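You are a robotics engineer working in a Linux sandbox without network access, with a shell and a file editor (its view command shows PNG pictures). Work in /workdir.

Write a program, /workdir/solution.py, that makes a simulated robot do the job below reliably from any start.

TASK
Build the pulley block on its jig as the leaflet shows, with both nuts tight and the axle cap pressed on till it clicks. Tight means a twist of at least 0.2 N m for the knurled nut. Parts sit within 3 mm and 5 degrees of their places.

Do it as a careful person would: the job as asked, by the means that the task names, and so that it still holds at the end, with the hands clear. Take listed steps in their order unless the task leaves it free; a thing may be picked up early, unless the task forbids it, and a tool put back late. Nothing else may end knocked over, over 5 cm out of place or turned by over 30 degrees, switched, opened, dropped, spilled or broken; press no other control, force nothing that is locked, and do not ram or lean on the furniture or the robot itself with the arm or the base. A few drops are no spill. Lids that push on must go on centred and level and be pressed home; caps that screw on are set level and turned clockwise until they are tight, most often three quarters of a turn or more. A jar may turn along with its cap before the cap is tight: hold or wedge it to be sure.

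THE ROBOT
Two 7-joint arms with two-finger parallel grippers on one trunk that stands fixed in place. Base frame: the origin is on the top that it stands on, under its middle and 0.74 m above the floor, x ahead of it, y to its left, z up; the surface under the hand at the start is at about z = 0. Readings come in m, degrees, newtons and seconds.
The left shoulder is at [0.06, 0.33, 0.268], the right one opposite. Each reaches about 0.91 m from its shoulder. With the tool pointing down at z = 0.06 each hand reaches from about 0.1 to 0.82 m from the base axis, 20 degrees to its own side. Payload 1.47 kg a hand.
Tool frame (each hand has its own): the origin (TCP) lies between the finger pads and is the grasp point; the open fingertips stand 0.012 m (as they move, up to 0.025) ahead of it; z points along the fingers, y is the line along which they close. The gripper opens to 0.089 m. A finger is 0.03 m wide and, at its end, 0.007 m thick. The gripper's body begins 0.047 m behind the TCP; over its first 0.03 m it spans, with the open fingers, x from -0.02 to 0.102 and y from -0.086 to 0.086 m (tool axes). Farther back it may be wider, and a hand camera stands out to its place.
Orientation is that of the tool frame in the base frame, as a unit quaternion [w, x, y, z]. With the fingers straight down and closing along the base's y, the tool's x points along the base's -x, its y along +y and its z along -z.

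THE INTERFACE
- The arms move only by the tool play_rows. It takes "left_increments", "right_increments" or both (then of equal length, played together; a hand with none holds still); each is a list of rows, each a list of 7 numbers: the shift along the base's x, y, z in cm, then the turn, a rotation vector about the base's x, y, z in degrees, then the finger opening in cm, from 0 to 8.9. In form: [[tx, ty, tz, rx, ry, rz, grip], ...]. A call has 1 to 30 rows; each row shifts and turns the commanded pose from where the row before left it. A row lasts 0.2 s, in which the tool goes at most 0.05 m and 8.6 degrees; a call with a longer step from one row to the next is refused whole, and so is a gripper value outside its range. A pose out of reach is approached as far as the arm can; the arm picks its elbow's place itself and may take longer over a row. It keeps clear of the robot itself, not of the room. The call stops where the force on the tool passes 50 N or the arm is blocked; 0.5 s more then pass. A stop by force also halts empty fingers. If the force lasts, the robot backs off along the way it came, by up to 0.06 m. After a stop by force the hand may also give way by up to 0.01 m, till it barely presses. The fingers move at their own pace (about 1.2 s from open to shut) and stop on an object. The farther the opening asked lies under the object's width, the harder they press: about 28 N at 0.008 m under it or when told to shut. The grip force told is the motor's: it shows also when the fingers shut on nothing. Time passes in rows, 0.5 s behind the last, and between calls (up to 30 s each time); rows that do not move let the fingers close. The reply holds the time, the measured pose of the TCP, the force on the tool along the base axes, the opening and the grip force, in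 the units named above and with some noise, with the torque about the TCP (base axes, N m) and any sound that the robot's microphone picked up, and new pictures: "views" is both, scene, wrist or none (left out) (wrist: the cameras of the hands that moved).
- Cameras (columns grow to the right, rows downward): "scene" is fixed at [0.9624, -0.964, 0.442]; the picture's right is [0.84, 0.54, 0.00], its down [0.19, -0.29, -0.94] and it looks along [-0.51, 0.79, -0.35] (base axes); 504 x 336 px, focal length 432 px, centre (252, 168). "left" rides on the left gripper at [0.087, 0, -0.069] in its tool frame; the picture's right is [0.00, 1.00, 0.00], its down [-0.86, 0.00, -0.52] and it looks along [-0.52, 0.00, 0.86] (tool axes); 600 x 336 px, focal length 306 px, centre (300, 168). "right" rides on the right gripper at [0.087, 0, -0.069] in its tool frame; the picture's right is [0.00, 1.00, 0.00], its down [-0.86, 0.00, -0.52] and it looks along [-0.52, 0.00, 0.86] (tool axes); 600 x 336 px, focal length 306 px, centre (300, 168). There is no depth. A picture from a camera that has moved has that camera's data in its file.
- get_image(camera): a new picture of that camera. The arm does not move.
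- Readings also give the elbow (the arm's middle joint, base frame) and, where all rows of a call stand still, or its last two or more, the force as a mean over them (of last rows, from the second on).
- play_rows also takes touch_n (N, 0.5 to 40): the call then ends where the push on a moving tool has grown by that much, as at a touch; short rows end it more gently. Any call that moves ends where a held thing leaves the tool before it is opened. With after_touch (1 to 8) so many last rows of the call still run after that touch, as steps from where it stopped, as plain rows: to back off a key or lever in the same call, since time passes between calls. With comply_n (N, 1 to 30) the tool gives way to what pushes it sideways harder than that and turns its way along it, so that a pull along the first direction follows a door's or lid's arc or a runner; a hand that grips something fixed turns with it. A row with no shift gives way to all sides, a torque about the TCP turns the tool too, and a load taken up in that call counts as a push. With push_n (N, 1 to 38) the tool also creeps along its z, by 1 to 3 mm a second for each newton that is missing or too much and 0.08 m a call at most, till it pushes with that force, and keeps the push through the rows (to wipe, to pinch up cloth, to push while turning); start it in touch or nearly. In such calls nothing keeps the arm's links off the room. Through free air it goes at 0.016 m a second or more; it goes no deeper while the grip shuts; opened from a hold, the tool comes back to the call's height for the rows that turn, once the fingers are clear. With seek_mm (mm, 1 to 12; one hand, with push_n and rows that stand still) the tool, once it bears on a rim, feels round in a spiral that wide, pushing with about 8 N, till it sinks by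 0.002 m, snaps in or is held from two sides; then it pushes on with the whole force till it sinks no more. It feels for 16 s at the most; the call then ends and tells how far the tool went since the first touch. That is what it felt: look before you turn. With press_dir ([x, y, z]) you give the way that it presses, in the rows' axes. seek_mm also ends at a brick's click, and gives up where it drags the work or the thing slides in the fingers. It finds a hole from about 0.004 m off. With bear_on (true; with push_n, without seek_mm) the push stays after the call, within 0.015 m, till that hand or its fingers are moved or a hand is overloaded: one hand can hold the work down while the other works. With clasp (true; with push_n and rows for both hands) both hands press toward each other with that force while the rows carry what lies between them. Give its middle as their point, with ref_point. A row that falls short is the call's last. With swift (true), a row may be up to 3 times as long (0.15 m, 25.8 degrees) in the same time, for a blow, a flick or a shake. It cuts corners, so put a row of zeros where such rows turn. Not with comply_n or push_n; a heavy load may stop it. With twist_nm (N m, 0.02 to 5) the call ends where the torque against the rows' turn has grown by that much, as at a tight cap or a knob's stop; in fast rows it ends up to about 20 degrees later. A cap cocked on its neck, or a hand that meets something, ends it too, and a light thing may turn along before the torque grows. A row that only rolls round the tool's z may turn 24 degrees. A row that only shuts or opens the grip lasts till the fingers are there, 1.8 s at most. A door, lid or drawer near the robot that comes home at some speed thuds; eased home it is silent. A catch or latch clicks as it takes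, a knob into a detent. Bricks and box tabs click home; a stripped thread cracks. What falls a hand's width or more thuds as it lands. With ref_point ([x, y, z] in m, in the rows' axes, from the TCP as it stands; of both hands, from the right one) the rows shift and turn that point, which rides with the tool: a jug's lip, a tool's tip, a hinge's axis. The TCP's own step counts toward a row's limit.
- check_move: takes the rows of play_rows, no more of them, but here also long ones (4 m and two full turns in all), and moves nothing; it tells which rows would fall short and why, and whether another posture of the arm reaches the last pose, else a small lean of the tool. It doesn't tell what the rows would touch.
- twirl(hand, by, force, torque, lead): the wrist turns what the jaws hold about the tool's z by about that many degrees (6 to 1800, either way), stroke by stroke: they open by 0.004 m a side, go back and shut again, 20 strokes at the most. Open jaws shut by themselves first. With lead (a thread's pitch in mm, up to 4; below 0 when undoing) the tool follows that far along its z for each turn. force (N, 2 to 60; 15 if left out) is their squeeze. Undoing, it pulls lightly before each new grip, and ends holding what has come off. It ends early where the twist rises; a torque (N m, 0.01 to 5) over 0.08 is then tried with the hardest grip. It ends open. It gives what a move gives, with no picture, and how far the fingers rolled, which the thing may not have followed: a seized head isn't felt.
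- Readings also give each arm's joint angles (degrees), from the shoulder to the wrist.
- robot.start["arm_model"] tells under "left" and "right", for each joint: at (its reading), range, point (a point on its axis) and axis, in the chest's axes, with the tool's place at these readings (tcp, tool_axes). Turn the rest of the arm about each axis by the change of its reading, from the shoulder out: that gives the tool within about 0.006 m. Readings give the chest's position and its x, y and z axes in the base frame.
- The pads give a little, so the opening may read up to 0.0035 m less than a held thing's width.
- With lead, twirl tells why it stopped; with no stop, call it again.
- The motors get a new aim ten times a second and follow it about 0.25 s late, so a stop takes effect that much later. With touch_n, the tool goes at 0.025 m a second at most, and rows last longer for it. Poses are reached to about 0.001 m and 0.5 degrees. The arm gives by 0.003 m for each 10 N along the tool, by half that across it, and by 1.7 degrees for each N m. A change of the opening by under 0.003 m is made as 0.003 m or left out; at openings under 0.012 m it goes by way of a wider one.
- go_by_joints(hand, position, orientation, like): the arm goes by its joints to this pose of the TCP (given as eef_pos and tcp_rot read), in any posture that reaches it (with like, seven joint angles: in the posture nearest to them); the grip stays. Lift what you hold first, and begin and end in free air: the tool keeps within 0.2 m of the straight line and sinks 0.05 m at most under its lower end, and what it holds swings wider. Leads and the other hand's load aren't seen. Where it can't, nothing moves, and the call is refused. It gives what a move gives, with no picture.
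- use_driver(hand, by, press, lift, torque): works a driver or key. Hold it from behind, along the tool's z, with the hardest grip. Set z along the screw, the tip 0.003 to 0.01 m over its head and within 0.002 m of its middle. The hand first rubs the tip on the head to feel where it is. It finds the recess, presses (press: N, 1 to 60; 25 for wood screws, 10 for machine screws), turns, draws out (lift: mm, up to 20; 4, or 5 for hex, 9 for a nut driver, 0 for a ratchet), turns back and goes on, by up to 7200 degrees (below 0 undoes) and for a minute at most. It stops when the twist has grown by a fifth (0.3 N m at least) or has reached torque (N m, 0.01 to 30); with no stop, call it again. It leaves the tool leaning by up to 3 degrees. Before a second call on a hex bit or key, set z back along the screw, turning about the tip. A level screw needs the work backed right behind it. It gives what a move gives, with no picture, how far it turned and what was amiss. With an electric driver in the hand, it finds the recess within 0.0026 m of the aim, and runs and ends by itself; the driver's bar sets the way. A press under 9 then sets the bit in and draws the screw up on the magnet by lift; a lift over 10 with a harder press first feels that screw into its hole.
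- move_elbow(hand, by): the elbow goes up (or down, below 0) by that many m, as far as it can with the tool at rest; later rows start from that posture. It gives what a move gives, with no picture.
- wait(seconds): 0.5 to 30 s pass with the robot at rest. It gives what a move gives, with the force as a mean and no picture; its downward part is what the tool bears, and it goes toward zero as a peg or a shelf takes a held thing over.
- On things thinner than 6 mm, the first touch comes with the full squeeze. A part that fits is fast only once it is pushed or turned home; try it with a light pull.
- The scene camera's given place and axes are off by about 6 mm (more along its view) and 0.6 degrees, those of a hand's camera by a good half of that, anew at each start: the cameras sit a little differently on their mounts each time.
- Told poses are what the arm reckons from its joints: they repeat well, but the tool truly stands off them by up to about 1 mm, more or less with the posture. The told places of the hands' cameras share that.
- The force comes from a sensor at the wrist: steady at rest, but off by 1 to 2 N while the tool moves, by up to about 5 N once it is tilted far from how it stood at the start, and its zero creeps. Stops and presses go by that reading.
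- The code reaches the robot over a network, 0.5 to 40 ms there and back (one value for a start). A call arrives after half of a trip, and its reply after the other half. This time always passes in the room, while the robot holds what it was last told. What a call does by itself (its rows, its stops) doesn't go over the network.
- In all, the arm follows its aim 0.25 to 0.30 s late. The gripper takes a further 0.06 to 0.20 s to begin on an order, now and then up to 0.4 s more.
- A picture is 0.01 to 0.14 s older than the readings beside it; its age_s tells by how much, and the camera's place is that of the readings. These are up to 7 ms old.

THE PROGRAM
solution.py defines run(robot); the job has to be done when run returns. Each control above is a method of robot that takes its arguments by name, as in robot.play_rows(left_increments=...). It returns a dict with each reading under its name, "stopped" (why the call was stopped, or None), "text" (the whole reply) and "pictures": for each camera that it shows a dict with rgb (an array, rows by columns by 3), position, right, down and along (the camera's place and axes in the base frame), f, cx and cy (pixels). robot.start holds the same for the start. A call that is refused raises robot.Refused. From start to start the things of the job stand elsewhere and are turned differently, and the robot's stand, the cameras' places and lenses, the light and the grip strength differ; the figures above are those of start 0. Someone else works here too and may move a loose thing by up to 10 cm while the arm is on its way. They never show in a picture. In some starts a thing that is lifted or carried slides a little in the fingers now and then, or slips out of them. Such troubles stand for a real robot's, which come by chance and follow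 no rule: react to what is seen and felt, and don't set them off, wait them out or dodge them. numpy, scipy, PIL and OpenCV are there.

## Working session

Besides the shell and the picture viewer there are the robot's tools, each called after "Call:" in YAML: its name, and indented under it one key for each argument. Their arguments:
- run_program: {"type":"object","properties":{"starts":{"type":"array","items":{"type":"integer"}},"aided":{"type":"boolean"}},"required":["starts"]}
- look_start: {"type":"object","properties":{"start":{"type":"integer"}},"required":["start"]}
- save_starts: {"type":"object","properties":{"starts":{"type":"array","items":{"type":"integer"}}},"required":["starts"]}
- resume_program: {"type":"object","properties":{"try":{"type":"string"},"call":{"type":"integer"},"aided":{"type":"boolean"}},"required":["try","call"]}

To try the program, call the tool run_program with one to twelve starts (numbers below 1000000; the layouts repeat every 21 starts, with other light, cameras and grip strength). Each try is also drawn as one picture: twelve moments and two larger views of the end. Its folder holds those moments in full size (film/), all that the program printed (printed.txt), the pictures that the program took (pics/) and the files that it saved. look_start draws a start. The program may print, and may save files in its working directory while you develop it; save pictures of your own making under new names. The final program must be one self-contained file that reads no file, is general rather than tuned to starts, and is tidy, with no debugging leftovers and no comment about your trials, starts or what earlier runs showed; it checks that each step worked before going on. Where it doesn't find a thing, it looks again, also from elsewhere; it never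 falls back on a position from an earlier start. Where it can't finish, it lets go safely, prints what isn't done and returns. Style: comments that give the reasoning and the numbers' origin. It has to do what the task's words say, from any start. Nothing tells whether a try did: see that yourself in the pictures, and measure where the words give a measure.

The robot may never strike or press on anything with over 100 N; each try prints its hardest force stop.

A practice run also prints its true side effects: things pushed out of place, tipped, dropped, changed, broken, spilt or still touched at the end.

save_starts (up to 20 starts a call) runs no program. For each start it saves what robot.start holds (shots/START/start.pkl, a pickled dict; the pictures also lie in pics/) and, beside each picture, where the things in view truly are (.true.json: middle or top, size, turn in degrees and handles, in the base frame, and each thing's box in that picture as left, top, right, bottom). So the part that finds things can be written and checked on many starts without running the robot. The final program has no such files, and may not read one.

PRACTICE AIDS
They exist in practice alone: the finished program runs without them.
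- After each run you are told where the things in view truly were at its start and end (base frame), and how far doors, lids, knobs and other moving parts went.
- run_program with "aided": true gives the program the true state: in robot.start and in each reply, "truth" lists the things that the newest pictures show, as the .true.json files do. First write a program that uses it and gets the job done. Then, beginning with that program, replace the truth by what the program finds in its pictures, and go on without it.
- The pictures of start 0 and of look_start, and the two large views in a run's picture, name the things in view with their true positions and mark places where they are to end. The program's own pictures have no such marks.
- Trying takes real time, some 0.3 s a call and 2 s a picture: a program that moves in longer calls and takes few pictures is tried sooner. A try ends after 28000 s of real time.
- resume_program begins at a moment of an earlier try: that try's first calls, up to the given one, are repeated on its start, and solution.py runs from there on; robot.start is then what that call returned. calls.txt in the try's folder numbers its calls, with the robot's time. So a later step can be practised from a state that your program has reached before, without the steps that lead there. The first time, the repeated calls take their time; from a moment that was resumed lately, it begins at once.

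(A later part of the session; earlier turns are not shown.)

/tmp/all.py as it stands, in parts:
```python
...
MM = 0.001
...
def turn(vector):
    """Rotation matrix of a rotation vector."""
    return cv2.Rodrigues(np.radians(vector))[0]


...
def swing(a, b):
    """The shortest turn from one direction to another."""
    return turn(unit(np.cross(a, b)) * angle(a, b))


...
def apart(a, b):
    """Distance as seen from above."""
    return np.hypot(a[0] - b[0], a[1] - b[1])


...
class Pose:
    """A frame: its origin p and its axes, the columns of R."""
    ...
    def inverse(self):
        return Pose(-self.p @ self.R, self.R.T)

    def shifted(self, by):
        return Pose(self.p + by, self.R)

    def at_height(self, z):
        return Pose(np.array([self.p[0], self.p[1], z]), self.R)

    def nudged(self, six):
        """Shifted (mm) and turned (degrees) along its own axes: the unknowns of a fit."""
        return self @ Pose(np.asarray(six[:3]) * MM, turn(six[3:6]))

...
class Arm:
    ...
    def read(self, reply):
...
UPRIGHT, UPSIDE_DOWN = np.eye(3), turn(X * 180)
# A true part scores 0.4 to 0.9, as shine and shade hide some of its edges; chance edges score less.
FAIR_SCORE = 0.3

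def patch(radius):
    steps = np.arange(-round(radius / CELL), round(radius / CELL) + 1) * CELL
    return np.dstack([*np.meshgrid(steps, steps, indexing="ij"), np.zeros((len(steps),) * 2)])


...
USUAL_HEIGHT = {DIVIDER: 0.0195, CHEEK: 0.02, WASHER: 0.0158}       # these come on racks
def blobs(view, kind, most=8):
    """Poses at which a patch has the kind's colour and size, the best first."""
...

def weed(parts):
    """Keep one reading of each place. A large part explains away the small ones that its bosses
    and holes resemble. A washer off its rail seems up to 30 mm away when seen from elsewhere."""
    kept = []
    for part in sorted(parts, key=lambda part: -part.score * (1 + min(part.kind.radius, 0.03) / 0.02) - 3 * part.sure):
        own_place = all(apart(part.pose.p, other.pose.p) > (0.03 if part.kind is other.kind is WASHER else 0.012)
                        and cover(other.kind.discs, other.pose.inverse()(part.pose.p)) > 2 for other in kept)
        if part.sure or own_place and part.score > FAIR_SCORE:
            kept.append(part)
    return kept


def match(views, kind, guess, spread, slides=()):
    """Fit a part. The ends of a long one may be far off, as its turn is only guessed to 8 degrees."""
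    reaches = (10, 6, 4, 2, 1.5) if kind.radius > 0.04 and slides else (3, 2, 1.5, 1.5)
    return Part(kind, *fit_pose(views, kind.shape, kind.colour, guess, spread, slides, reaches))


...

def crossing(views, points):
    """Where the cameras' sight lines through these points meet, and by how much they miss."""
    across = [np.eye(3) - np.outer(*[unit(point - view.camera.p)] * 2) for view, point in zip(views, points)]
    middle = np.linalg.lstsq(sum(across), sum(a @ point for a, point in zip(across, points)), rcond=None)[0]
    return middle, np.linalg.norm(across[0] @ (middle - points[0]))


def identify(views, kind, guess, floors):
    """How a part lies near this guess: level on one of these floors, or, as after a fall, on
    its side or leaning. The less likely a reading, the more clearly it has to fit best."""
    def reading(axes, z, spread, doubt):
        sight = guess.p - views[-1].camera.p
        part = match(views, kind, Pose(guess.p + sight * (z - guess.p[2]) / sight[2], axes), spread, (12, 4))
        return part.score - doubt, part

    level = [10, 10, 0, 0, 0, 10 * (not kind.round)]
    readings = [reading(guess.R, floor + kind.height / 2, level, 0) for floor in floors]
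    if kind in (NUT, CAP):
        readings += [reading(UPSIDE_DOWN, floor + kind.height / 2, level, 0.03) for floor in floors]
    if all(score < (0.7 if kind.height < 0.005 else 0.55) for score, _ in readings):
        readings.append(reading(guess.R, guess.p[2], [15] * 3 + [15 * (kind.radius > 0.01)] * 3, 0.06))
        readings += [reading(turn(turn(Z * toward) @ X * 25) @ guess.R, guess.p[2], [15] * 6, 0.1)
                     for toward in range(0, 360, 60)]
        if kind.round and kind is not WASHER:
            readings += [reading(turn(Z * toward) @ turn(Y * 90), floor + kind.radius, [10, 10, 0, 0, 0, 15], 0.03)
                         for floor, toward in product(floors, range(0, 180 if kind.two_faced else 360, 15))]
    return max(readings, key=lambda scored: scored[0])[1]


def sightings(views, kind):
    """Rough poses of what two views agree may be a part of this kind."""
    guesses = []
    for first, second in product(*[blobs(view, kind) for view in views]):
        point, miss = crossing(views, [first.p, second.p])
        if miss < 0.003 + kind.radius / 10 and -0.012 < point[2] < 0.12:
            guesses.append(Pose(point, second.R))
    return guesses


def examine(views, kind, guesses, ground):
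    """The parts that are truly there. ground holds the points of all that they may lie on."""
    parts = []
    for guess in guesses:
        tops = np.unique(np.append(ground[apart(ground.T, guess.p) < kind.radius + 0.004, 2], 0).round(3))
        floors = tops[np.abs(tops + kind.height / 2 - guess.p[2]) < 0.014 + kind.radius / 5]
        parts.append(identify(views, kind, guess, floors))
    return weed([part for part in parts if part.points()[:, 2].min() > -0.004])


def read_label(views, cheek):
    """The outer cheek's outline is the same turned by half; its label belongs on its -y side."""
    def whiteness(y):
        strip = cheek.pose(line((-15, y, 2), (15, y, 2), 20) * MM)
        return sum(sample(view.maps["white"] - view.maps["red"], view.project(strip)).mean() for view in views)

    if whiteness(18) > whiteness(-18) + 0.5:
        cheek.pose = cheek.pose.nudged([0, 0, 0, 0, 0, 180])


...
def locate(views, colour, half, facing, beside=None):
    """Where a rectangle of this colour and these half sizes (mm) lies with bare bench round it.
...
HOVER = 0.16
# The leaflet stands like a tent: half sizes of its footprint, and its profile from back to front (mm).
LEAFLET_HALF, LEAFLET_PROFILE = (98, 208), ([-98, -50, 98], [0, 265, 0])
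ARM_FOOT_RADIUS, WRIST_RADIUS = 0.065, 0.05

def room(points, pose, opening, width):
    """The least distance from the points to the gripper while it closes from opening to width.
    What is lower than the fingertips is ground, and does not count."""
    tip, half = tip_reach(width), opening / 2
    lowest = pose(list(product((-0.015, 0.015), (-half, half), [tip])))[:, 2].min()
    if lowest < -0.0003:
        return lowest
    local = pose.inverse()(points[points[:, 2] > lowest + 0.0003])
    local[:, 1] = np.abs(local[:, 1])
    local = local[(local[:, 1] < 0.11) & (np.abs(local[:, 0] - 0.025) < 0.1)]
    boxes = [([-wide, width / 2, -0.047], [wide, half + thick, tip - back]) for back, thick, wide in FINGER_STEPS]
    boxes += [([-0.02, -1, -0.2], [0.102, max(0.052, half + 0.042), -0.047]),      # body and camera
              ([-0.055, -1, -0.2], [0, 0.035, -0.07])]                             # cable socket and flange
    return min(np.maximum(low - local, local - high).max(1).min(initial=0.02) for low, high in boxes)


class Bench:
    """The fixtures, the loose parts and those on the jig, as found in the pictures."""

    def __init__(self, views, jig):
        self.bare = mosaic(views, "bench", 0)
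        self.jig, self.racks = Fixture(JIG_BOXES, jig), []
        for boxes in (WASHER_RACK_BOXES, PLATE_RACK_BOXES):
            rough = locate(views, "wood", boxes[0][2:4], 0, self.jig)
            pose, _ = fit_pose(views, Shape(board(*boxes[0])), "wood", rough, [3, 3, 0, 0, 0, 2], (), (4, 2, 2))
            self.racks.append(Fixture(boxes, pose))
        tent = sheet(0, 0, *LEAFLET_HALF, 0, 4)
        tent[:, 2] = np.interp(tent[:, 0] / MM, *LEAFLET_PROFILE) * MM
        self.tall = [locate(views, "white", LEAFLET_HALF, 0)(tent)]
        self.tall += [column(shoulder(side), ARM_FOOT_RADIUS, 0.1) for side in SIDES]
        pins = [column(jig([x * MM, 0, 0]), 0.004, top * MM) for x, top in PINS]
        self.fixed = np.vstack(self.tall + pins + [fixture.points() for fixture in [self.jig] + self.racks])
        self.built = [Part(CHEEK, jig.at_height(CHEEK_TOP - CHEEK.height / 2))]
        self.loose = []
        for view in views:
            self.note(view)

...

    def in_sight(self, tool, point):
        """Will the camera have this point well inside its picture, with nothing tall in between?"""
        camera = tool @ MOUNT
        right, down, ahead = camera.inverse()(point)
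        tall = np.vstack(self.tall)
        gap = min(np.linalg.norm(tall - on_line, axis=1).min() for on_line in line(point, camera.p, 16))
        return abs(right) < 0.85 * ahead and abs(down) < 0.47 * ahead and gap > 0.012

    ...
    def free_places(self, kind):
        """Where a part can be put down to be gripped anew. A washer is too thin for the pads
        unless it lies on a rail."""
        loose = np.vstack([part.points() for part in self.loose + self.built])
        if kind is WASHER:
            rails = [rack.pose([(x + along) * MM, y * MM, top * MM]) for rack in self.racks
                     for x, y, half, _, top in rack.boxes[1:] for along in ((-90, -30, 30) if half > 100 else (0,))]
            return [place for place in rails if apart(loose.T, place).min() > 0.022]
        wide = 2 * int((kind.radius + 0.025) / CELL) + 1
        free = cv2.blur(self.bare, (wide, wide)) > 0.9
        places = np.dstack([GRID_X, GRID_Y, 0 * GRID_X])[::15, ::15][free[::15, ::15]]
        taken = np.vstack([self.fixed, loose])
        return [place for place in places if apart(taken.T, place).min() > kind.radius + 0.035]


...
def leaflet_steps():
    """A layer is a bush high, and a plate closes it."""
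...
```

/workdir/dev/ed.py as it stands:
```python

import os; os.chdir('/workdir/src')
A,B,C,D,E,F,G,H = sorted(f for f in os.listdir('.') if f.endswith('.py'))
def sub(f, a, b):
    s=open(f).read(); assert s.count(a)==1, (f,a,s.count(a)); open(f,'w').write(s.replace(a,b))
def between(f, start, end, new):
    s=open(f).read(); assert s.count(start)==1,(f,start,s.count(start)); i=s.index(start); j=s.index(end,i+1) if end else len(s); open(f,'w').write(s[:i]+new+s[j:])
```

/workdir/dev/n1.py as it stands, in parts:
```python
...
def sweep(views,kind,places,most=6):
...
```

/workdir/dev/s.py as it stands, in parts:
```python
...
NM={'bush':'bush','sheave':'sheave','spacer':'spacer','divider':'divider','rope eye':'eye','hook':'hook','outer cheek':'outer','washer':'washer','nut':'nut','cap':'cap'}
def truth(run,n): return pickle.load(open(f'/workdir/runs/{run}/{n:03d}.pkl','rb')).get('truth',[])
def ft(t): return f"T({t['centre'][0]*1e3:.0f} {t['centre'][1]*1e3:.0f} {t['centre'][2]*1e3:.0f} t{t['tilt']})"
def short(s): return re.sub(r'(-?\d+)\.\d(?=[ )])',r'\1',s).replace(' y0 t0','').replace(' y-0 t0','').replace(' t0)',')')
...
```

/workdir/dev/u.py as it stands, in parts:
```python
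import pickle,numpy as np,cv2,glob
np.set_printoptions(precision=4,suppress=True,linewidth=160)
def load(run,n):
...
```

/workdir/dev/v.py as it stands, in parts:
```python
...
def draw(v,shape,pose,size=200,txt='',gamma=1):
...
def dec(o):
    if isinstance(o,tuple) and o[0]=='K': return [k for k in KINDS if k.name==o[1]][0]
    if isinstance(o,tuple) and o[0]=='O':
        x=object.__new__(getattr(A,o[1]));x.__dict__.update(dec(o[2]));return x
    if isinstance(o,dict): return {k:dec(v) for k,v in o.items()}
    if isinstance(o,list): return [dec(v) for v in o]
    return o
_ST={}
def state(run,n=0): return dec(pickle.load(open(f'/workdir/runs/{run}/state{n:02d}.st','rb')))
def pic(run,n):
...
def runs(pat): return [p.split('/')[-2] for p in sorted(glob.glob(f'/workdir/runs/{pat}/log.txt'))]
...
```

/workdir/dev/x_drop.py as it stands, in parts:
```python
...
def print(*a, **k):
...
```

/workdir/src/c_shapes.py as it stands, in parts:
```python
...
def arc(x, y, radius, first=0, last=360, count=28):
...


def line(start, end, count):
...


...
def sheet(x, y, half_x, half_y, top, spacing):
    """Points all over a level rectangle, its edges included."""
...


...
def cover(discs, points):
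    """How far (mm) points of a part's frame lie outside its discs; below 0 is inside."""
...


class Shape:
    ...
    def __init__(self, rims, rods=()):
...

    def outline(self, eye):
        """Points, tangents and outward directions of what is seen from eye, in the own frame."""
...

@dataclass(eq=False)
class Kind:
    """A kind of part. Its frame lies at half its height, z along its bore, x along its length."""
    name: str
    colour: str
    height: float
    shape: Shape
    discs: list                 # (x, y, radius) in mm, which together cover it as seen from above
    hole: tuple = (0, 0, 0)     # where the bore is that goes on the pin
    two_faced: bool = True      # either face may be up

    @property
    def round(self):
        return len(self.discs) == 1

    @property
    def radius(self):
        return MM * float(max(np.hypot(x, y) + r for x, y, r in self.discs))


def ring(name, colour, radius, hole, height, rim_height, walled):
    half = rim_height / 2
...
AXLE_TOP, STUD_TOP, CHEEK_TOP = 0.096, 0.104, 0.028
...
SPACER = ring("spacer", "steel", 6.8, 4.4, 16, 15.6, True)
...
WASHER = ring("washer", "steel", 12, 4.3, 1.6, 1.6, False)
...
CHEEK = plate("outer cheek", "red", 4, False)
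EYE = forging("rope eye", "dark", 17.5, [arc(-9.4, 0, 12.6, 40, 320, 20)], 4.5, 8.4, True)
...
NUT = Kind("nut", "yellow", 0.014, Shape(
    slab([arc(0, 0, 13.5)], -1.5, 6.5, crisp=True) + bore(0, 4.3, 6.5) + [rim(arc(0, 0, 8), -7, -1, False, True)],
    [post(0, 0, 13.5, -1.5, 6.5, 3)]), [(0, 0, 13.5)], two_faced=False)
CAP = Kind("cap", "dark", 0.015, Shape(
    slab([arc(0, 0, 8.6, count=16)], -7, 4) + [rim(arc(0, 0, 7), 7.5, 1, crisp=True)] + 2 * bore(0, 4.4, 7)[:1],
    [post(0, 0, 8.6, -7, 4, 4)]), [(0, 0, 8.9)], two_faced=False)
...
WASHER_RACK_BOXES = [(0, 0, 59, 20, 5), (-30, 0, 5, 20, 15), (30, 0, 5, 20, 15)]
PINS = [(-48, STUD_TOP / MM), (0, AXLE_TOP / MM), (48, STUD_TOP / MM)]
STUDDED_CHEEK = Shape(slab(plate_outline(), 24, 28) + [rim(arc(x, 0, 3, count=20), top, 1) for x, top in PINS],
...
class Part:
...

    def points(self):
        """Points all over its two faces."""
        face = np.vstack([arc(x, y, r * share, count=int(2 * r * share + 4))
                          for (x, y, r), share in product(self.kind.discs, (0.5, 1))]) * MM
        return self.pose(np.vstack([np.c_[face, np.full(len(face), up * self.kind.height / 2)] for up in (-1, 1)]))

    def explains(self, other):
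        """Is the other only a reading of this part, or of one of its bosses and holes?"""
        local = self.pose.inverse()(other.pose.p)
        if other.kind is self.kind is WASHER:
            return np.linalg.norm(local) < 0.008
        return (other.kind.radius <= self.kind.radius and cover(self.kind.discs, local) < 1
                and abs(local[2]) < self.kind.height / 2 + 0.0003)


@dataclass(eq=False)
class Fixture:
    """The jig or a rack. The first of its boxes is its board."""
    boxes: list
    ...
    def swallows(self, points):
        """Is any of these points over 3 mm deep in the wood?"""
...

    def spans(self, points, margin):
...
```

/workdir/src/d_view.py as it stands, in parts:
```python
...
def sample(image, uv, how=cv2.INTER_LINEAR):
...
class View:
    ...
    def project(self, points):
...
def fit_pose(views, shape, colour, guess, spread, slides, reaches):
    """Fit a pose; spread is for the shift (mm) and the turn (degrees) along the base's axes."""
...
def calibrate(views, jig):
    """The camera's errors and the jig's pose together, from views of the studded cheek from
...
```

```bash
cd /workdir/dev; cat x_wash.py | head -70; grep -h "twirl" ../runs/021*/log.txt | sed -e 's/^[^]]*] *//' -e 's/\[\[.*//' | sed -E 's/ -?[0-9]+(\.[0-9]+)? *$//' | sort | uniq -c | sort -rn | head -20; grep -h -A3 "slip at" ../runs/021*/log.txt | cut -c1-250 | head -20
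```

```text
import random, json
def _run(robot):
    job = Job(robot); job.survey(); B = job.bench
    rnd = random.Random(int(np.asarray(robot.start['pictures']['scene']['rgb']).sum()))
    part = max([p for p in B.loose if p.kind is WASHER], key=lambda p: -(plan_grasp(B, p, None, []) or Grasp(0,0,0,999)).cost)
    job.pick(part, plan_grasp(B, part, None, []), None); h = job.hand
    pts = np.vstack([B.fixed] + [p.points() for p in B.loose])
    c = max([p for p in B.free_places(SHEAVE) if .36 < apart(p, shoulder(h.side)) < .5], key=lambda p: min(apart(pts.T, p).min(), .12) + .02 * rnd.random())
    P = Pose(c + Z * .026, attitude(0)); h.fly(P.at_height(HOVER)); h.go(P); h.release(); h.go(P.at_height(HOVER))
    out = open('res.txt', 'w')
    def where(c):
        v = h.look(0.04)
        ps = [match([v], WASHER, Pose(v.camera.p + (g.p - v.camera.p) * (v.camera.p[2] - .0008) / (v.camera.p[2] - g.p[2]), UPRIGHT), [10, 10, 0, 0, 0, 0], (12, 4)) for g in blobs(v, WASHER, 3) + [Pose(c + Z * .0008, UPRIGHT)]]
        p = max([p for p in ps if apart(p.pose.p, c) < .05], key=lambda p: p.score); return p.pose.p * [1, 1, 0], p.score
    pitches = [30, 40, 50, 60]; rnd.shuffle(pitches)
    for pitch in pitches:
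        yaws = list(range(0, 360, 15)); rnd.shuffle(yaws)
        def G(yaw, off):
            R = attitude(yaw, pitch); return Pose(c - R @ [-.015, 0, .0251] - attitude(yaw)[:, 0] * off * MM, R)
        yaw = next((y for y in yaws if all(posture(h.side, G(y, o)) and B.passable(h.side, G(y, o).shifted(Z * MM), .04, B.points(c)) and room(B.points(c), G(y, o).shifted(Z * MM), .04, .02) > .01 for o in (-15, 15))), None)
        if yaw is None: continue
        try:
            h.fly(Pose(c + Z * HOVER, attitude(heading(c - shoulder(h.side))))); h.fly(B.way_up(h.side, G(yaw, 0))[2])
            for k in range(10):
                h.go(G(yaw, 0).shifted(Z * .04), opening=.04); c, sc = where(c)
                off, push, ask = rnd.uniform(-5.5, 2.5), rnd.choice([0, 2, 4, 7]), rnd.choice([.020, .018])
                g = G(yaw, off); fw = attitude(yaw)[:, 0]
                now = lambda: [round(float((c - h.pose([-.015, 0, .0251])) @ fw / MM), 1), round(float(h.pose([-.015, 0, .0251])[2] / MM), 1)]
                h.go(g.shifted(Z * .004), opening=.031); h.move(g.shifted(-Z * .004), step=.001, touch_n=2)
                if push:
                    h.press(push, 3); a = now(); h.press(push, 3, opening=ask)
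                else:
                    a = now(); h.move(g.at_height(h.pose.p[2] - .0003), opening=.031); h.move(opening=ask)
                b, w, fz = now(), h.width, h.force[2]; down = h.pose
                ok = h.move(down.shifted(Z * .016), step=.002) and h.move(down.shifted(Z * .016 + X * .03)) and h.move(down.shifted(Z * .016))
                print(json.dumps(dict(side=h.side, pitch=pitch, yaw=round(wrap(yaw - heading(c - shoulder(h.side)))), off=round(off, 1), push=push, ask=ask, a=a, b=b, w=w, fz=fz, w2=h.width, ok=bool(ok and h.width > .021), sc=round(sc, 2))), file=out, flush=True)
                if h.width > .021: h.move(down.shifted(Z * .0015))
                h.move(opening=.034)
        except (Trouble, robot.Refused) as e: print(pitch, e)
        job.rise()
     44 twirl None
     22 twirl the twist at the wrist rose to the torque asked for
      1 twirl it turns too hard, or the strokes slip, at about 0.24 N m
```

```bash
cd /workdir/dev; cat > e1.py <<'EOF'
from ed import *
between(C, '    @property\n    def clear(self):', '    def points(self):\n        """Points all over its two faces', '''    @property
    def margin(self):
        """By how much it fits better than chance edges do; they fit a large outline less well."""
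        return self.score - (0.36 if self.kind.radius < 0.02 else 0.26)

    @property
    def clear(self):
        return self.margin > 0

''')
between(C, '    def explains(self, other):', '\n\n@dataclass(eq=False)\nclass Fixture', '''    def explains(self, other):
        """Is the other only a reading of this part, or of one of its bosses and holes? One view
        does not tell a height, so that a washer off its rail seems up to 30 mm away."""
        local = self.pose.inverse()(other.pose.p)
        if other.kind is self.kind:
            if self.kind is WASHER and not (self.measured and other.measured):
                return apart(self.pose.p, other.pose.p) < 0.03
            return np.hypot(*local[:2]) < max(0.01, 0.9 * self.kind.radius) and abs(local[2]) < 0.01
        outside = cover(self.kind.discs, local)
        within = outside < 1 and abs(local[2]) < self.kind.height / 2 + 0.0003 if other.measured else outside < 4
        return within and other.kind.radius <= self.kind.radius
''')
between(E, '# A true part scores', '\n\ndef patch', '''# A true part mostly scores 0.4 to 0.9, and as little as this where shine and shade hide its edges.
FAIR_SCORE = 0.22
''')
between(E, 'def weed(parts):', 'def match(', '''def weed(parts):
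    """Keep the likeliest reading of each place: a large outline counts for more, as do two views."""
    def likelihood(part):
        return part.clear, part.score * (1 + min(part.kind.radius, 0.03) / 0.02) + 0.3 * part.measured

    kept = []
    for part in sorted(parts, key=likelihood, reverse=True):
        if part.score > FAIR_SCORE and not any(part.explains(other) or other.explains(part) for other in kept):
            kept.append(part)
    return kept


''')
between(E, 'def match(', 'def crossing(', '''def match(views, kind, guess, spread, slides):
    """Fit a part. The ends of a long one may be far off, as its turn is only guessed to 8 degrees."""
    reaches = (10, 6, 4, 2, 1.5) if kind.radius > 0.04 and slides else (3, 2, 1.5, 1.5)
    return Part(kind, *fit_pose(views, kind.shape, kind.colour, guess, spread, slides, reaches), len(views) > 1)


def glance(view, kinds):
    """The parts in one view, taken to lie level at their usual heights."""
    return weed([match([view], kind, guess, [10, 10, 0, 0, 0, 10], (6,))
                 for kind in KINDS if kind in kinds for guess in blobs(view, kind)])


''')
between(E, 'def identify(', 'def sightings(', '')
between(E, 'def examine(', 'def read_label(', '''def sweep(views, kind, ground, most=5):
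    """The likeliest poses of a round part anywhere on the ground, by its outline. This also finds
    one whose colour does not stand out: a washer on a divider, a spacer that mirrors the bench."""
    ground = ground[np.argsort(-ground[:, 2])]
    uppermost = ground[np.unique((ground[:, :2] / 0.004).round(), axis=0, return_index=True)[1]]
    tile, shifts = np.array([0.02, 0.02, MM]), sheet(0, 0, 10, 10, 0, 1.3)
    rests = [Pose(Z * kind.height / 2, face) for face in [UPRIGHT] + [UPSIDE_DOWN] * (not kind.two_faced)]
    if kind.radius < kind.height:
        rests += [Pose(Z * kind.radius, turn(Z * toward) @ turn(Y * 90)) for toward in range(0, 180, 20)]
    scored, guesses = [], []
    for place, rest in product(np.unique((uppermost / tile).round(), axis=0) * tile, rests):
        pose, likeness = rest.shifted(place), 0
        for view in views:
            _, uv, normals = view.outline(kind.shape, pose)
            moves = view.project(pose.p + shifts) - view.project(pose.p)
            likeness += view.likeness(uv[::2] + moves[:, None], normals[::2], kind.colour)
        scored.append((likeness.max(), pose.shifted(shifts[likeness.argmax()])))
    for _, pose in sorted(scored, key=lambda entry: -entry[0]):
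        if len(guesses) < most and all(apart(pose.p, other.p) > 0.01 for other in guesses):
            guesses.append(pose)
    return guesses


def readings(views, kind, guess, ground):
    """The ways in which a part may lie near this guess, the best first: at rest on the ground or,
    as after a fall, leaning. The more freedom a reading has, the more is taken off its score."""
    def reading(axes, z, spread, doubt, slides=(12, 4)):
        sight = guess.p - views[-1].camera.p
        part = match(views, kind, Pose(guess.p + sight * (z - guess.p[2]) / sight[2], axes), spread, slides)
        return replace(part, score=part.score - doubt)

    axis = guess.R[:, 2]
    lying = kind.round and abs(axis[2]) < 0.4
    rest = swing(axis, axis * ([1, 1, 0] if lying else Z)) @ guess.R
    middle, level = kind.radius if lying else kind.height / 2, [10, 10, 0, 0, 0, 10 * (lying or not kind.round)]
    heights = np.unique(np.append(ground[apart(ground.T, guess.p) < kind.radius + 0.004, 2], 0).round(3)) + middle
    heights = heights[np.abs(heights - guess.p[2]) < 0.014 + kind.radius / 5]
    faces = [rest] + [rest @ UPSIDE_DOWN] * (kind in (NUT, CAP))
    parts = [reading(axes, z, level, 0.025 * (kind.round and axes[2, 2] < 0.5), slides)
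             for axes, z, slides in product(faces, heights, ((), (12, 4)))]
    if all(part.score < (0.7 if kind.height < 0.005 else 0.55) for part in parts):
        parts.append(reading(guess.R, guess.p[2], [15] * 3 + [15 * (kind.radius > 0.01)] * 3, 0.06))
        parts += [reading(turn(turn(Z * toward) @ X * lean) @ (UPRIGHT if lying else rest), guess.p[2], [15] * 6, doubt)
                  for lean, step, doubt in ((25, 60, 0.1), (60, 30, 0.15)) for toward in range(0, 360, step)]
    return sorted(parts, key=lambda part: -part.score)


''')
s=open(E).read()+'''

def on_leaflet(points):
    """Points given in mm from above, raised onto the leaflet."""
    return np.c_[points[:, :2], np.interp(points[:, 0], *LEAFLET_PROFILE)] * MM


def locate_leaflet(views):
    """Its white patch gives its place to 30 mm. From there its sloping front is shifted and turned
    till the pictures change from paper to bench along its foot and sides."""
    rough, shifts = locate(views, "white", LEAFLET_HALF, 0), sheet(0, 0, 40, 50, 0, 3)

    def border(margin):
        x, y = np.add(LEAFLET_HALF, margin)
        return on_leaflet(np.vstack([line((0, -y), (x, -y), 14), line((x, -y), (x, y), 28), line((x, y), (0, y), 14)]))

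    def best_place(yaw):
        pose, contrast = rough.nudged([0, 0, 0, 0, 0, yaw]), 0
        for view in views:
            inner, outer = (view.project(pose(border(margin)) + shifts[:, None]) for margin in (-2.5, 3.5))
            greener = (sample(view.lab, inner) - sample(view.lab, outer))[..., 1].clip(-12, 12)
            contrast += (greener * sample(view.maps["bench"] * view.clear, outer) * sample(view.clear, inner)).sum(1)
        return contrast.max(), pose.shifted(shifts[contrast.argmax()])

    return max(map(best_place, np.arange(-10, 10.1, 0.7)), key=lambda scored: scored[0])[1]
'''
open(E,'w').write(s)
sub(C, 'PINS = [(-48', '''# The leaflet stands like a tent: half sizes of its footprint, and its profile from back to front.
LEAFLET_HALF, LEAFLET_PROFILE = (97, 210), ([-97, -51, 97], [0, 265, 4])
PINS = [(-48''')
between(F, '# The leaflet stands', 'ARM_FOOT_RADIUS, WRIST', '')
between(F, '    boxes += [([-0.02, -1, -0.2]', '    return min(np.maximum(low', '''    # Behind the fingers, as the other hand's camera shows it: from x, to x, to y, to z, in mm.
    linkage = [(-8, 8, half / MM + 33, tip / MM - 46), (-8, 8, min(half / MM + 50, 86), tip / MM - 58)]
    body, flange, camera, socket = (-22, 22, 52, -45), (-32, 32, 52, -90), (0, 115, 17, -63), (-55, 0, 20, -78)
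    boxes += [([x * MM, -1, -0.2], np.multiply(high, MM)) for x, *high in linkage + [body, flange, camera, socket]]
''')
sub(F, 'def __init__(self, views, jig):', 'def __init__(self, views, jig, wanted):')
between(F, '        tent = sheet(', '        self.tall += [column', '''        self.tall = [locate_leaflet(views)(on_leaflet(sheet(0, 0, *LEAFLET_HALF, 0, 4) / MM))]
''')
between(F, '        self.built = [Part(CHEEK', '    def in_sight(', '''        self.built = [Part(CHEEK, jig.at_height(CHEEK_TOP - CHEEK.height / 2), 1, True)]
        self.wanted, self.loose = wanted, []
        for view in views:
            self.note(view)

    def add_built(self, kind, pose):
        self.built.append(Part(kind, pose, 1, True))
        self.wanted.remove(kind)
        self.loose = [part for part in self.loose if part.kind in self.wanted and not self.built[-1].explains(part)]

    def parts(self):
        return [part for part in self.loose + self.built if part.clear]

    def points(self, near, without=None):
        points = np.vstack([self.fixed] + [part.points() for part in self.parts() if part is not without])
        return points[apart(points.T, near) < 0.36]

    def can_lie(self, part, view):
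        """Parts lie on wood or have bench beside them; the screws and ports of the robot have neither."""
        around = np.c_[arc(*part.pose.p[:2], part.kind.radius + 0.01), np.zeros(28)]
        return (sample(view.maps["bench"] * view.clear, view.project(around)).mean() > 0.25
                or any(fixture.spans(part.pose.p, 0.01) for fixture in [self.jig] + self.racks)
                or part.measured and part.kind.radius > 0.02)

    def mask(self, view):
        for body in self.tall:
            view.mask(body)

    def note(self, view):
        """Bring the list of loose parts up to date with one view; someone may have moved one."""
        def gone(part):
            uv = view.project(part.points())
            return sample(view.maps["bench"] * view.clear, uv).mean() > 0.9

        def is_news(part):
            no_place = [self.jig] + self.racks * (part.kind not in USUAL_HEIGHT)
            return (self.can_lie(part, view) and not any(fixture.spans(part.pose.p, 0.003) for fixture in no_place)
                    and not any(old.measured and old.clear and old.explains(part) for old in self.loose))

        self.mask(view)
        self.loose = [part for part in self.loose if not gone(part)]
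        self.loose = weed(self.loose + list(filter(is_news, glance(view, self.wanted))))

    def study(self, views, kind, near, within, expected=None):
        """The loose parts of one kind near a place, measured from two views; they replace what was known."""
        for view in views:
            self.mask(view)
        bearers = [part for part in self.parts() if part in self.built or part.kind.radius > min(1.5 * kind.radius, 0.04)]
        ground = np.vstack([thing.points() for thing in [self.jig] + self.racks + bearers] + [sheet(*near[:2] / MM, 120, 120, 0, 4)])
        solid = cKDTree(np.vstack([self.fixed, ground]))

        def is_borne(part):
            points = part.points()
            return (points[:, 2].min() > -0.004 and min(points[:, 2].min(), solid.query(points)[0].min()) < 0.004
                    and not any(fixture.swallows(points) for fixture in [self.jig] + self.racks))

        def examine(guesses):
            found = [next(filter(is_borne, readings(views, kind, guess, ground)), None) for guess in guesses]
            return [part for part in found if part and self.can_lie(part, views[-1])
                    and not any(other.explains(part) for other in self.built)]

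        parts = examine([guess for guess in sightings(views, kind) if apart(guess.p, near) < within] + [expected] * bool(expected))
        if kind.round and not (expected and any(part.margin > 0.1 for part in parts)):
            parts += examine(sweep(views, kind, ground[apart(ground.T, near) < min(within, 0.12)]))
        parts = weed(parts)
        for part in parts * (kind is CHEEK):
            read_label(views, part)
        self.loose = weed(parts + [old for old in self.loose if not any(
            old.kind is kind and part.explains(old) and (part.clear or not old.clear) for part in parts)])
        return [part for part in parts if part in self.loose]

''')
sub(F, "loose = np.vstack([part.points() for part in self.loose + self.built])", "loose = np.vstack([part.points() for part in self.parts()])")
EOF
python e1.py; cd /workdir/dev
python - <<'EOF'
import re
s=open('/workdir/dev/v.py').read()
s=s.replace("x=object.__new__(getattr(A,o[1]));x.__dict__.update(dec(o[2]));return x","""x=object.__new__(getattr(A,o[1]));x.__dict__.update(dec(o[2]))
        if 'sure' in x.__dict__: x.measured=x.__dict__.pop('sure')
        if o[1]=='Bench' and 'wanted' not in x.__dict__:
            x.wanted=[s.kind for s in leaflet_steps()][len(x.built)-1:];x.loose=[p for p in x.loose if p.kind in x.wanted]
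            for p in x.built: p.score=1;p.measured=True
        return x""")
open('/workdir/dev/v.py','w').write(s)
import pickle
D=pickle.load(open('/workdir/dev/pairs.pkl','rb'));print(len(D),D[5]);C=pickle.load(open('/workdir/dev/cases.pkl','rb'));print(len(C),C[3])
EOF
cat g1.py | head -40
```

```text
3498 {'run': '020_start10', 'n': 36, 'step': 3, 'kind': 'spacer', 'near': array([0.356, 0.075, 0.008]), 'wide': False, 'truth': [{'name': 'steel spacer', 'centre': [0.355, 0.076, 0.008], 'size': [0.014, 0.014, 0.016], 'yaw': -115.0, 'tilt': 0, 'foot_top_z': [0.0, 0.016]}, {'name': 'steel spacer', 'centre': [0.571, -0.017, 0.008], 'size': [0.014, 0.014, 0.016], 'yaw': 179.0, 'tilt': 0, 'foot_top_z': [0.0, 0.016]}, {'name': 'steel spacer', 'centre': [0.48, -0.099, 0.036], 'size': [0.014, 0.014, 0.016], 'yaw': 157.0, 'tilt': 0, 'foot_top_z': [0.028, 0.044]}, {'name': 'steel spacer', 'centre': [0.33, 0.02, 0.008], 'size': [0.014, 0.014, 0.016], 'yaw': -42.0, 'tilt': 0, 'foot_top_z': [0.0, 0.016]}], 'found': [(array([0.3554, 0.0751, 0.008 ]), 0.0, 0.71)], 'nt': 16}
201 {'run': '020_start10', 'kind': 'rope eye', 't': {'name': 'rope eye', 'centre': [0.311, -0.258, 0.008], 'size': [0.053, 0.032, 0.016], 'yaw': -142.0, 'tilt': 179, 'foot_top_z': [0.0, 0.016]}, 'plain': True, 'obs': [(np.float64(0.0), 151, 7, {'name': 'rope eye', 'centre': [0.311, -0.258, 0.008], 'size': [0.053, 0.032, 0.016], 'yaw': -142.0, 'tilt': 179, 'foot_top_z': [0.0, 0.016]}, (array([ 0.3102, -0.2583,  0.008 ]), 0.0, 0.5))]}
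# collects search pairs with truth
from s import *
out=[]
for run in runs('020*')+runs('021*'):
    for n,l in logged(run,'======|study'):
        if '======' in l: step=int(l.split()[3]);kind=re.search(r'====== \d+ (.*) on the',l)[1];continue
        near=np.array(re.search(r'\[\s*([-\d. e]+)\]',l[l.index(kind):])[1].split(),float)
        T=truth(run,n);T0=truth(run,n-1)
        found=[(np.array(m[:3],float)/1e3,float(m[3]),float(m[4])) for m in re.findall(r'\((\S+) (\S+) (\S+) y\S+ t(\S+)\)s([\d.]+)',l.split('->')[1])]
        ts=[t for t in T if NM[kind] in t['name']];ts+=[t for t in T0 if NM[kind] in t['name'] and all(np.linalg.norm(np.subtract(t['centre'],u['centre']))>.005 for u in ts)]
        out.append(dict(run=run,n=n,step=step,kind=kind,near=near,wide='0.2000' in l,truth=ts,found=found,nt=len(T)))
pickle.dump(out,open('pairs.pkl','wb'));print(len(out),sum(o['wide'] for o in out));print(out[0]['truth'])
```

```bash
cd /workdir/dev; cat > e2.py <<'EOF'
from ed import *
sub(F, "ground = np.vstack([thing.points() for thing in [self.jig] + self.racks + bearers] + [sheet(*near[:2] / MM, 120, 120, 0, 4)])",
 "top = sheet(*near[:2] / MM, *[within / MM + 70] * 2, 0, 4)\n        ground = np.vstack([top] + [thing.points() for thing in [self.jig] + self.racks + bearers])")
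sub(F, "min(points[:, 2].min(), solid.query(points)[0].min()) < 0.004", "solid.query(points)[0].min() < 0.004")
sub(E, "np.unique(np.append(ground[apart(ground.T, guess.p) < kind.radius + 0.004, 2], 0).round(3)) + middle", "np.unique(ground[apart(ground.T, guess.p) < kind.radius + 0.004, 2].round(3)) + middle")
EOF
python e2.py; cd /workdir/dev
cat > m1.py <<'EOF'
# survey listing vs truth
from s import *
for run in (runs('021*')+runs('020*'))[int(sys.argv[1])::2]:
    S=state(run,0);T=[];V=[pic(run,n) for n in range(8)]
    for n in range(16):
        T+=[t for t in truth(run,n) if all(t['name']!=u['name'] or apart(t['centre'],u['centre'])>.004 for u in T)]
    B=Bench(V,S['bench'].jig.pose,[s.kind for s in leaflet_steps()]);o=''
    for k in KINDS:
        ts=[t for t in T if NM[k.name] in t['name'] and 'rack' not in t['name']];ps=[p for p in B.loose if p.kind is k]
        for t in ts:
            m=[p for p in ps if apart(p.pose.p,t['centre'])<.008]
            if not m: o+=f' MISS {k.name}{ft(t)}'
            elif not m[0].clear: o+=f' weak {k.name}{m[0].score:.2f}'
        for p in ps:
            if all(apart(p.pose.p,t['centre'])>.008 for t in ts) and p.clear: o+=' GHOST '+short(fo(p))
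    C=[pic(run,n) for n in range(8,12)];C=[c for c in C if c.side==C[0].side]
    print(run[2],run[9:],len(B.loose),f'cal{calibrate(C,B.jig.pose)[2]:.2f}',o,flush=True)
EOF
cat > m2.py <<'EOF'
from s import *
import random
K={k.name:k for k in KINDS}
C=pickle.load(open('cases.pkl','rb'));D=pickle.load(open('pairs.pkl','rb'));IX={(d['run'],d['n']):d for d in D}
J=[(IX[c['run'],o[1]],c) for c in C for o in c['obs'][:1+(not c['plain'])]]
random.seed(1)
for k in K:
    W=[d for d in D if d['wide'] and d['kind']==k];J+=[(d,None) for d in random.sample(W,min(len(W),12))]
    W=[d for d in D if not d['wide'] and d['kind']==k and d['run'][2]=='1'];J+=[(d,None) for d in random.sample(W,min(len(W),16))]
out=[]
for d,c in J[int(sys.argv[1])::2]:
    k=K[d['kind']];V=[pic(d['run'],d['n']-1),pic(d['run'],d['n'])];B=state(d['run'],d['step'])['bench'];t=time.time()
    E=min([p for p in B.loose if p.kind is k and apart(p.pose.p,d['near'])<.005],key=lambda p:p.score,default=None)
    B.loose=[p for p in B.loose if p.kind is not k]
    P=B.study(V,k,d['near'],.2) if d['wide'] else B.study(V,k,d['near'],.025,E.pose if E else Pose(d['near'],UPRIGHT))
    out.append(dict(d=d,c=c,t=time.time()-t,P=[(p.pose.p,p.pose.R,p.score,p.margin) for p in P]))
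pickle.dump(out,open(f'm2_{sys.argv[1]}.pkl','wb'))
EOF
export OMP_NUM_THREADS=1 OPENBLAS_NUM_THREADS=1; time (python m1.py 0 > o0 2>&1 & sleep 3; python m1.py 1 > o1 2>&1; wait); cat o0 o1
```

```text
1 105 20 cal0.53 
1 39 20 cal0.49  GHOST washer(393 -46 15)s0.79 GHOST nut(614 -49 7)s0.79 GHOST nut(578 12 7)s0.76 GHOST cap(513 442 7)s0.67
1 44 20 cal0.51  GHOST cap(227 357 7)s0.66
1 49 20 cal0.51  weak spacer0.30 GHOST nut(588 -114 7)s0.85 GHOST nut(585 -220 7)s0.78 GHOST cap(332 -18 7)s0.59
1 54 21 cal0.54  GHOST cap(566 145 7)s0.67
1 61 20 cal0.53  MISS rope eyeT(224 -298 8 t1) GHOST nut(535 261 7 y1)s0.80 GHOST cap(377 82 7)s0.75 GHOST cap(243 -298 7)s0.43
0 10 21 cal0.52  GHOST nut(313 137 7)s0.86 GHOST nut(503 157 7)s0.84 GHOST cap(452 229 7)s0.66
0 13 21 cal0.47  GHOST nut(619 -132 7)s0.84 GHOST cap(626 170 7)s0.64 GHOST cap(364 -409 7)s0.43
0 16 20 cal0.50  GHOST nut(352 453 7)s0.82 GHOST cap(231 375 7)s0.73
0 3 20 cal0.48  GHOST cap(635 152 7)s0.64
0 5 20 cal0.51  MISS spacerT(547 457 8 t0) GHOST washer(390 -24 15)s0.90 GHOST nut(348 221 7)s0.78 GHOST nut(488 329 7)s0.74 GHOST cap(434 275 7)s0.72 GHOST cap(547 457 7)s0.54
0 8 20 cal0.46  MISS spacerT(591 81 8 t0) GHOST nut(561 -112 7)s0.87 GHOST nut(385 220 7)s0.83 GHOST cap(420 317 7)s0.72 GHOST cap(386 -400 7)s0.41
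1 38 20 cal0.50  GHOST nut(330 196 7)s0.81 GHOST nut(629 4 7)s0.75 GHOST cap(377 247 7)s0.73
1 43 21 cal0.48  GHOST nut(611 140 7)s0.90 GHOST nut(551 326 7)s0.87 GHOST cap(570 248 7)s0.76
1 47 20 cal0.51 
1 53 20 cal0.46  GHOST washer(383 -74 15)s0.91 GHOST nut(565 73 7)s0.83 GHOST nut(330 -163 7)s0.80 GHOST cap(211 313 7)s0.68
1 56 21 cal0.55  GHOST washer(378 56 15)s0.77 GHOST nut(576 392 7)s0.85 GHOST nut(611 -74 7)s0.83 GHOST cap(578 158 7)s0.71 GHOST cap(471 -222 7)s0.37
1 62 20 cal0.54  GHOST cap(537 287 7)s0.60
0 12 21 cal0.45  GHOST nut(602 211 7)s0.75 GHOST cap(565 144 7)s0.58
0 15 20 cal0.52 
0 20 20 cal0.49  GHOST nut(354 140 7)s0.78 GHOST cap(536 288 7)s0.60
0 4 20 cal0.52  GHOST cap(590 188 7)s0.74
0 6 20 cal0.52  MISS spacerT(472 295 8 t0) GHOST cap(603 136 7)s0.80 GHOST cap(377 -407 7)s0.44
0 9 21 cal0.44  GHOST nut(570 -132 7)s0.85 GHOST cap(331 78 7)s0.64
real	2m30.375s
user	4m52.994s
sys	0m1.511s
```

```bash
cd /workdir/dev; export OMP_NUM_THREADS=1 OPENBLAS_NUM_THREADS=1; cat > m3.py <<'EOF'
from s import *
I=[]
for run,p in (('020_start13',(364,-409)),('020_start8',(386,-400)),('021_start56',(471,-222)),('021_start61',(235,-298)),('020_start5',(547,457)),('020_start8',(591,81)),('020_start6',(472,295))):
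    B=state(run)['bench'];p=np.array([*p,0])*MM;R=[]
    for n in range(8):
        v=pic(run,n);B.mask(v)
        for k in (CAP,SPACER,EYE,WASHER):
            for g in blobs(v,k):
                if apart(g.p,p)<.02: R.append((match([v],k,g,[10,10,0,0,0,10],(6,)),v,n))
    R.sort(key=lambda r:-r[0].score);print(run,[(r[0].kind.name,r[2],round(r[0].score,2)) for r in R])
    I+=[draw(v,P.kind.shape,P.pose,150,f'{run[9:]} {P.kind.name} {P.score:.2f}') for P,v,n in (R*2)[:2]]
cv2.imwrite('../view/a.png',np.vstack([np.hstack(I[0::2]),np.hstack(I[1::2])]))
EOF
python m3.py; (python m2.py 0 > o0 2>&1 & sleep 3; python m2.py 1 > o1 2>&1; wait); cat o0 o1
```

```text
020_start13 [('rope eye', 7, 0.48), ('cap', 7, 0.43), ('rope eye', 4, 0.43), ('cap', 4, 0.28), ('cap', 6, 0.21), ('washer', 7, 0.19), ('cap', 5, 0.14), ('spacer', 7, 0.13), ('spacer', 4, 0.09), ('cap', 4, 0.09), ('cap', 4, 0.08), ('spacer', 5, 0.05), ('spacer', 7, 0.0)]
020_start8 [('rope eye', 6, 0.56), ('rope eye', 4, 0.56), ('rope eye', 7, 0.55), ('cap', 7, 0.41), ('cap', 5, 0.28), ('cap', 6, 0.14), ('cap', 4, 0.12), ('spacer', 4, 0.11), ('cap', 4, 0.0), ('cap', 5, 0.0), ('rope eye', 5, 0.0)]
021_start56 [('rope eye', 5, 0.56), ('rope eye', 6, 0.52), ('cap', 5, 0.37), ('cap', 5, 0.33), ('cap', 4, 0.21), ('spacer', 7, 0.06), ('cap', 6, 0.06), ('washer', 7, 0.0)]
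021_start61 [('cap', 4, 0.43), ('cap', 4, 0.42), ('washer', 7, 0.09), ('rope eye', 7, 0.05), ('spacer', 7, 0.04), ('washer', 4, 0.03), ('cap', 4, 0.0), ('rope eye', 4, 0.0)]
020_start5 [('cap', 2, 0.54), ('spacer', 2, 0.34)]
020_start8 [('spacer', 1, 0.7)]
020_start6 []
Still running in the background as job /tmp/bash_jobs.1000/c077a7099a5a (pid 6928).
```

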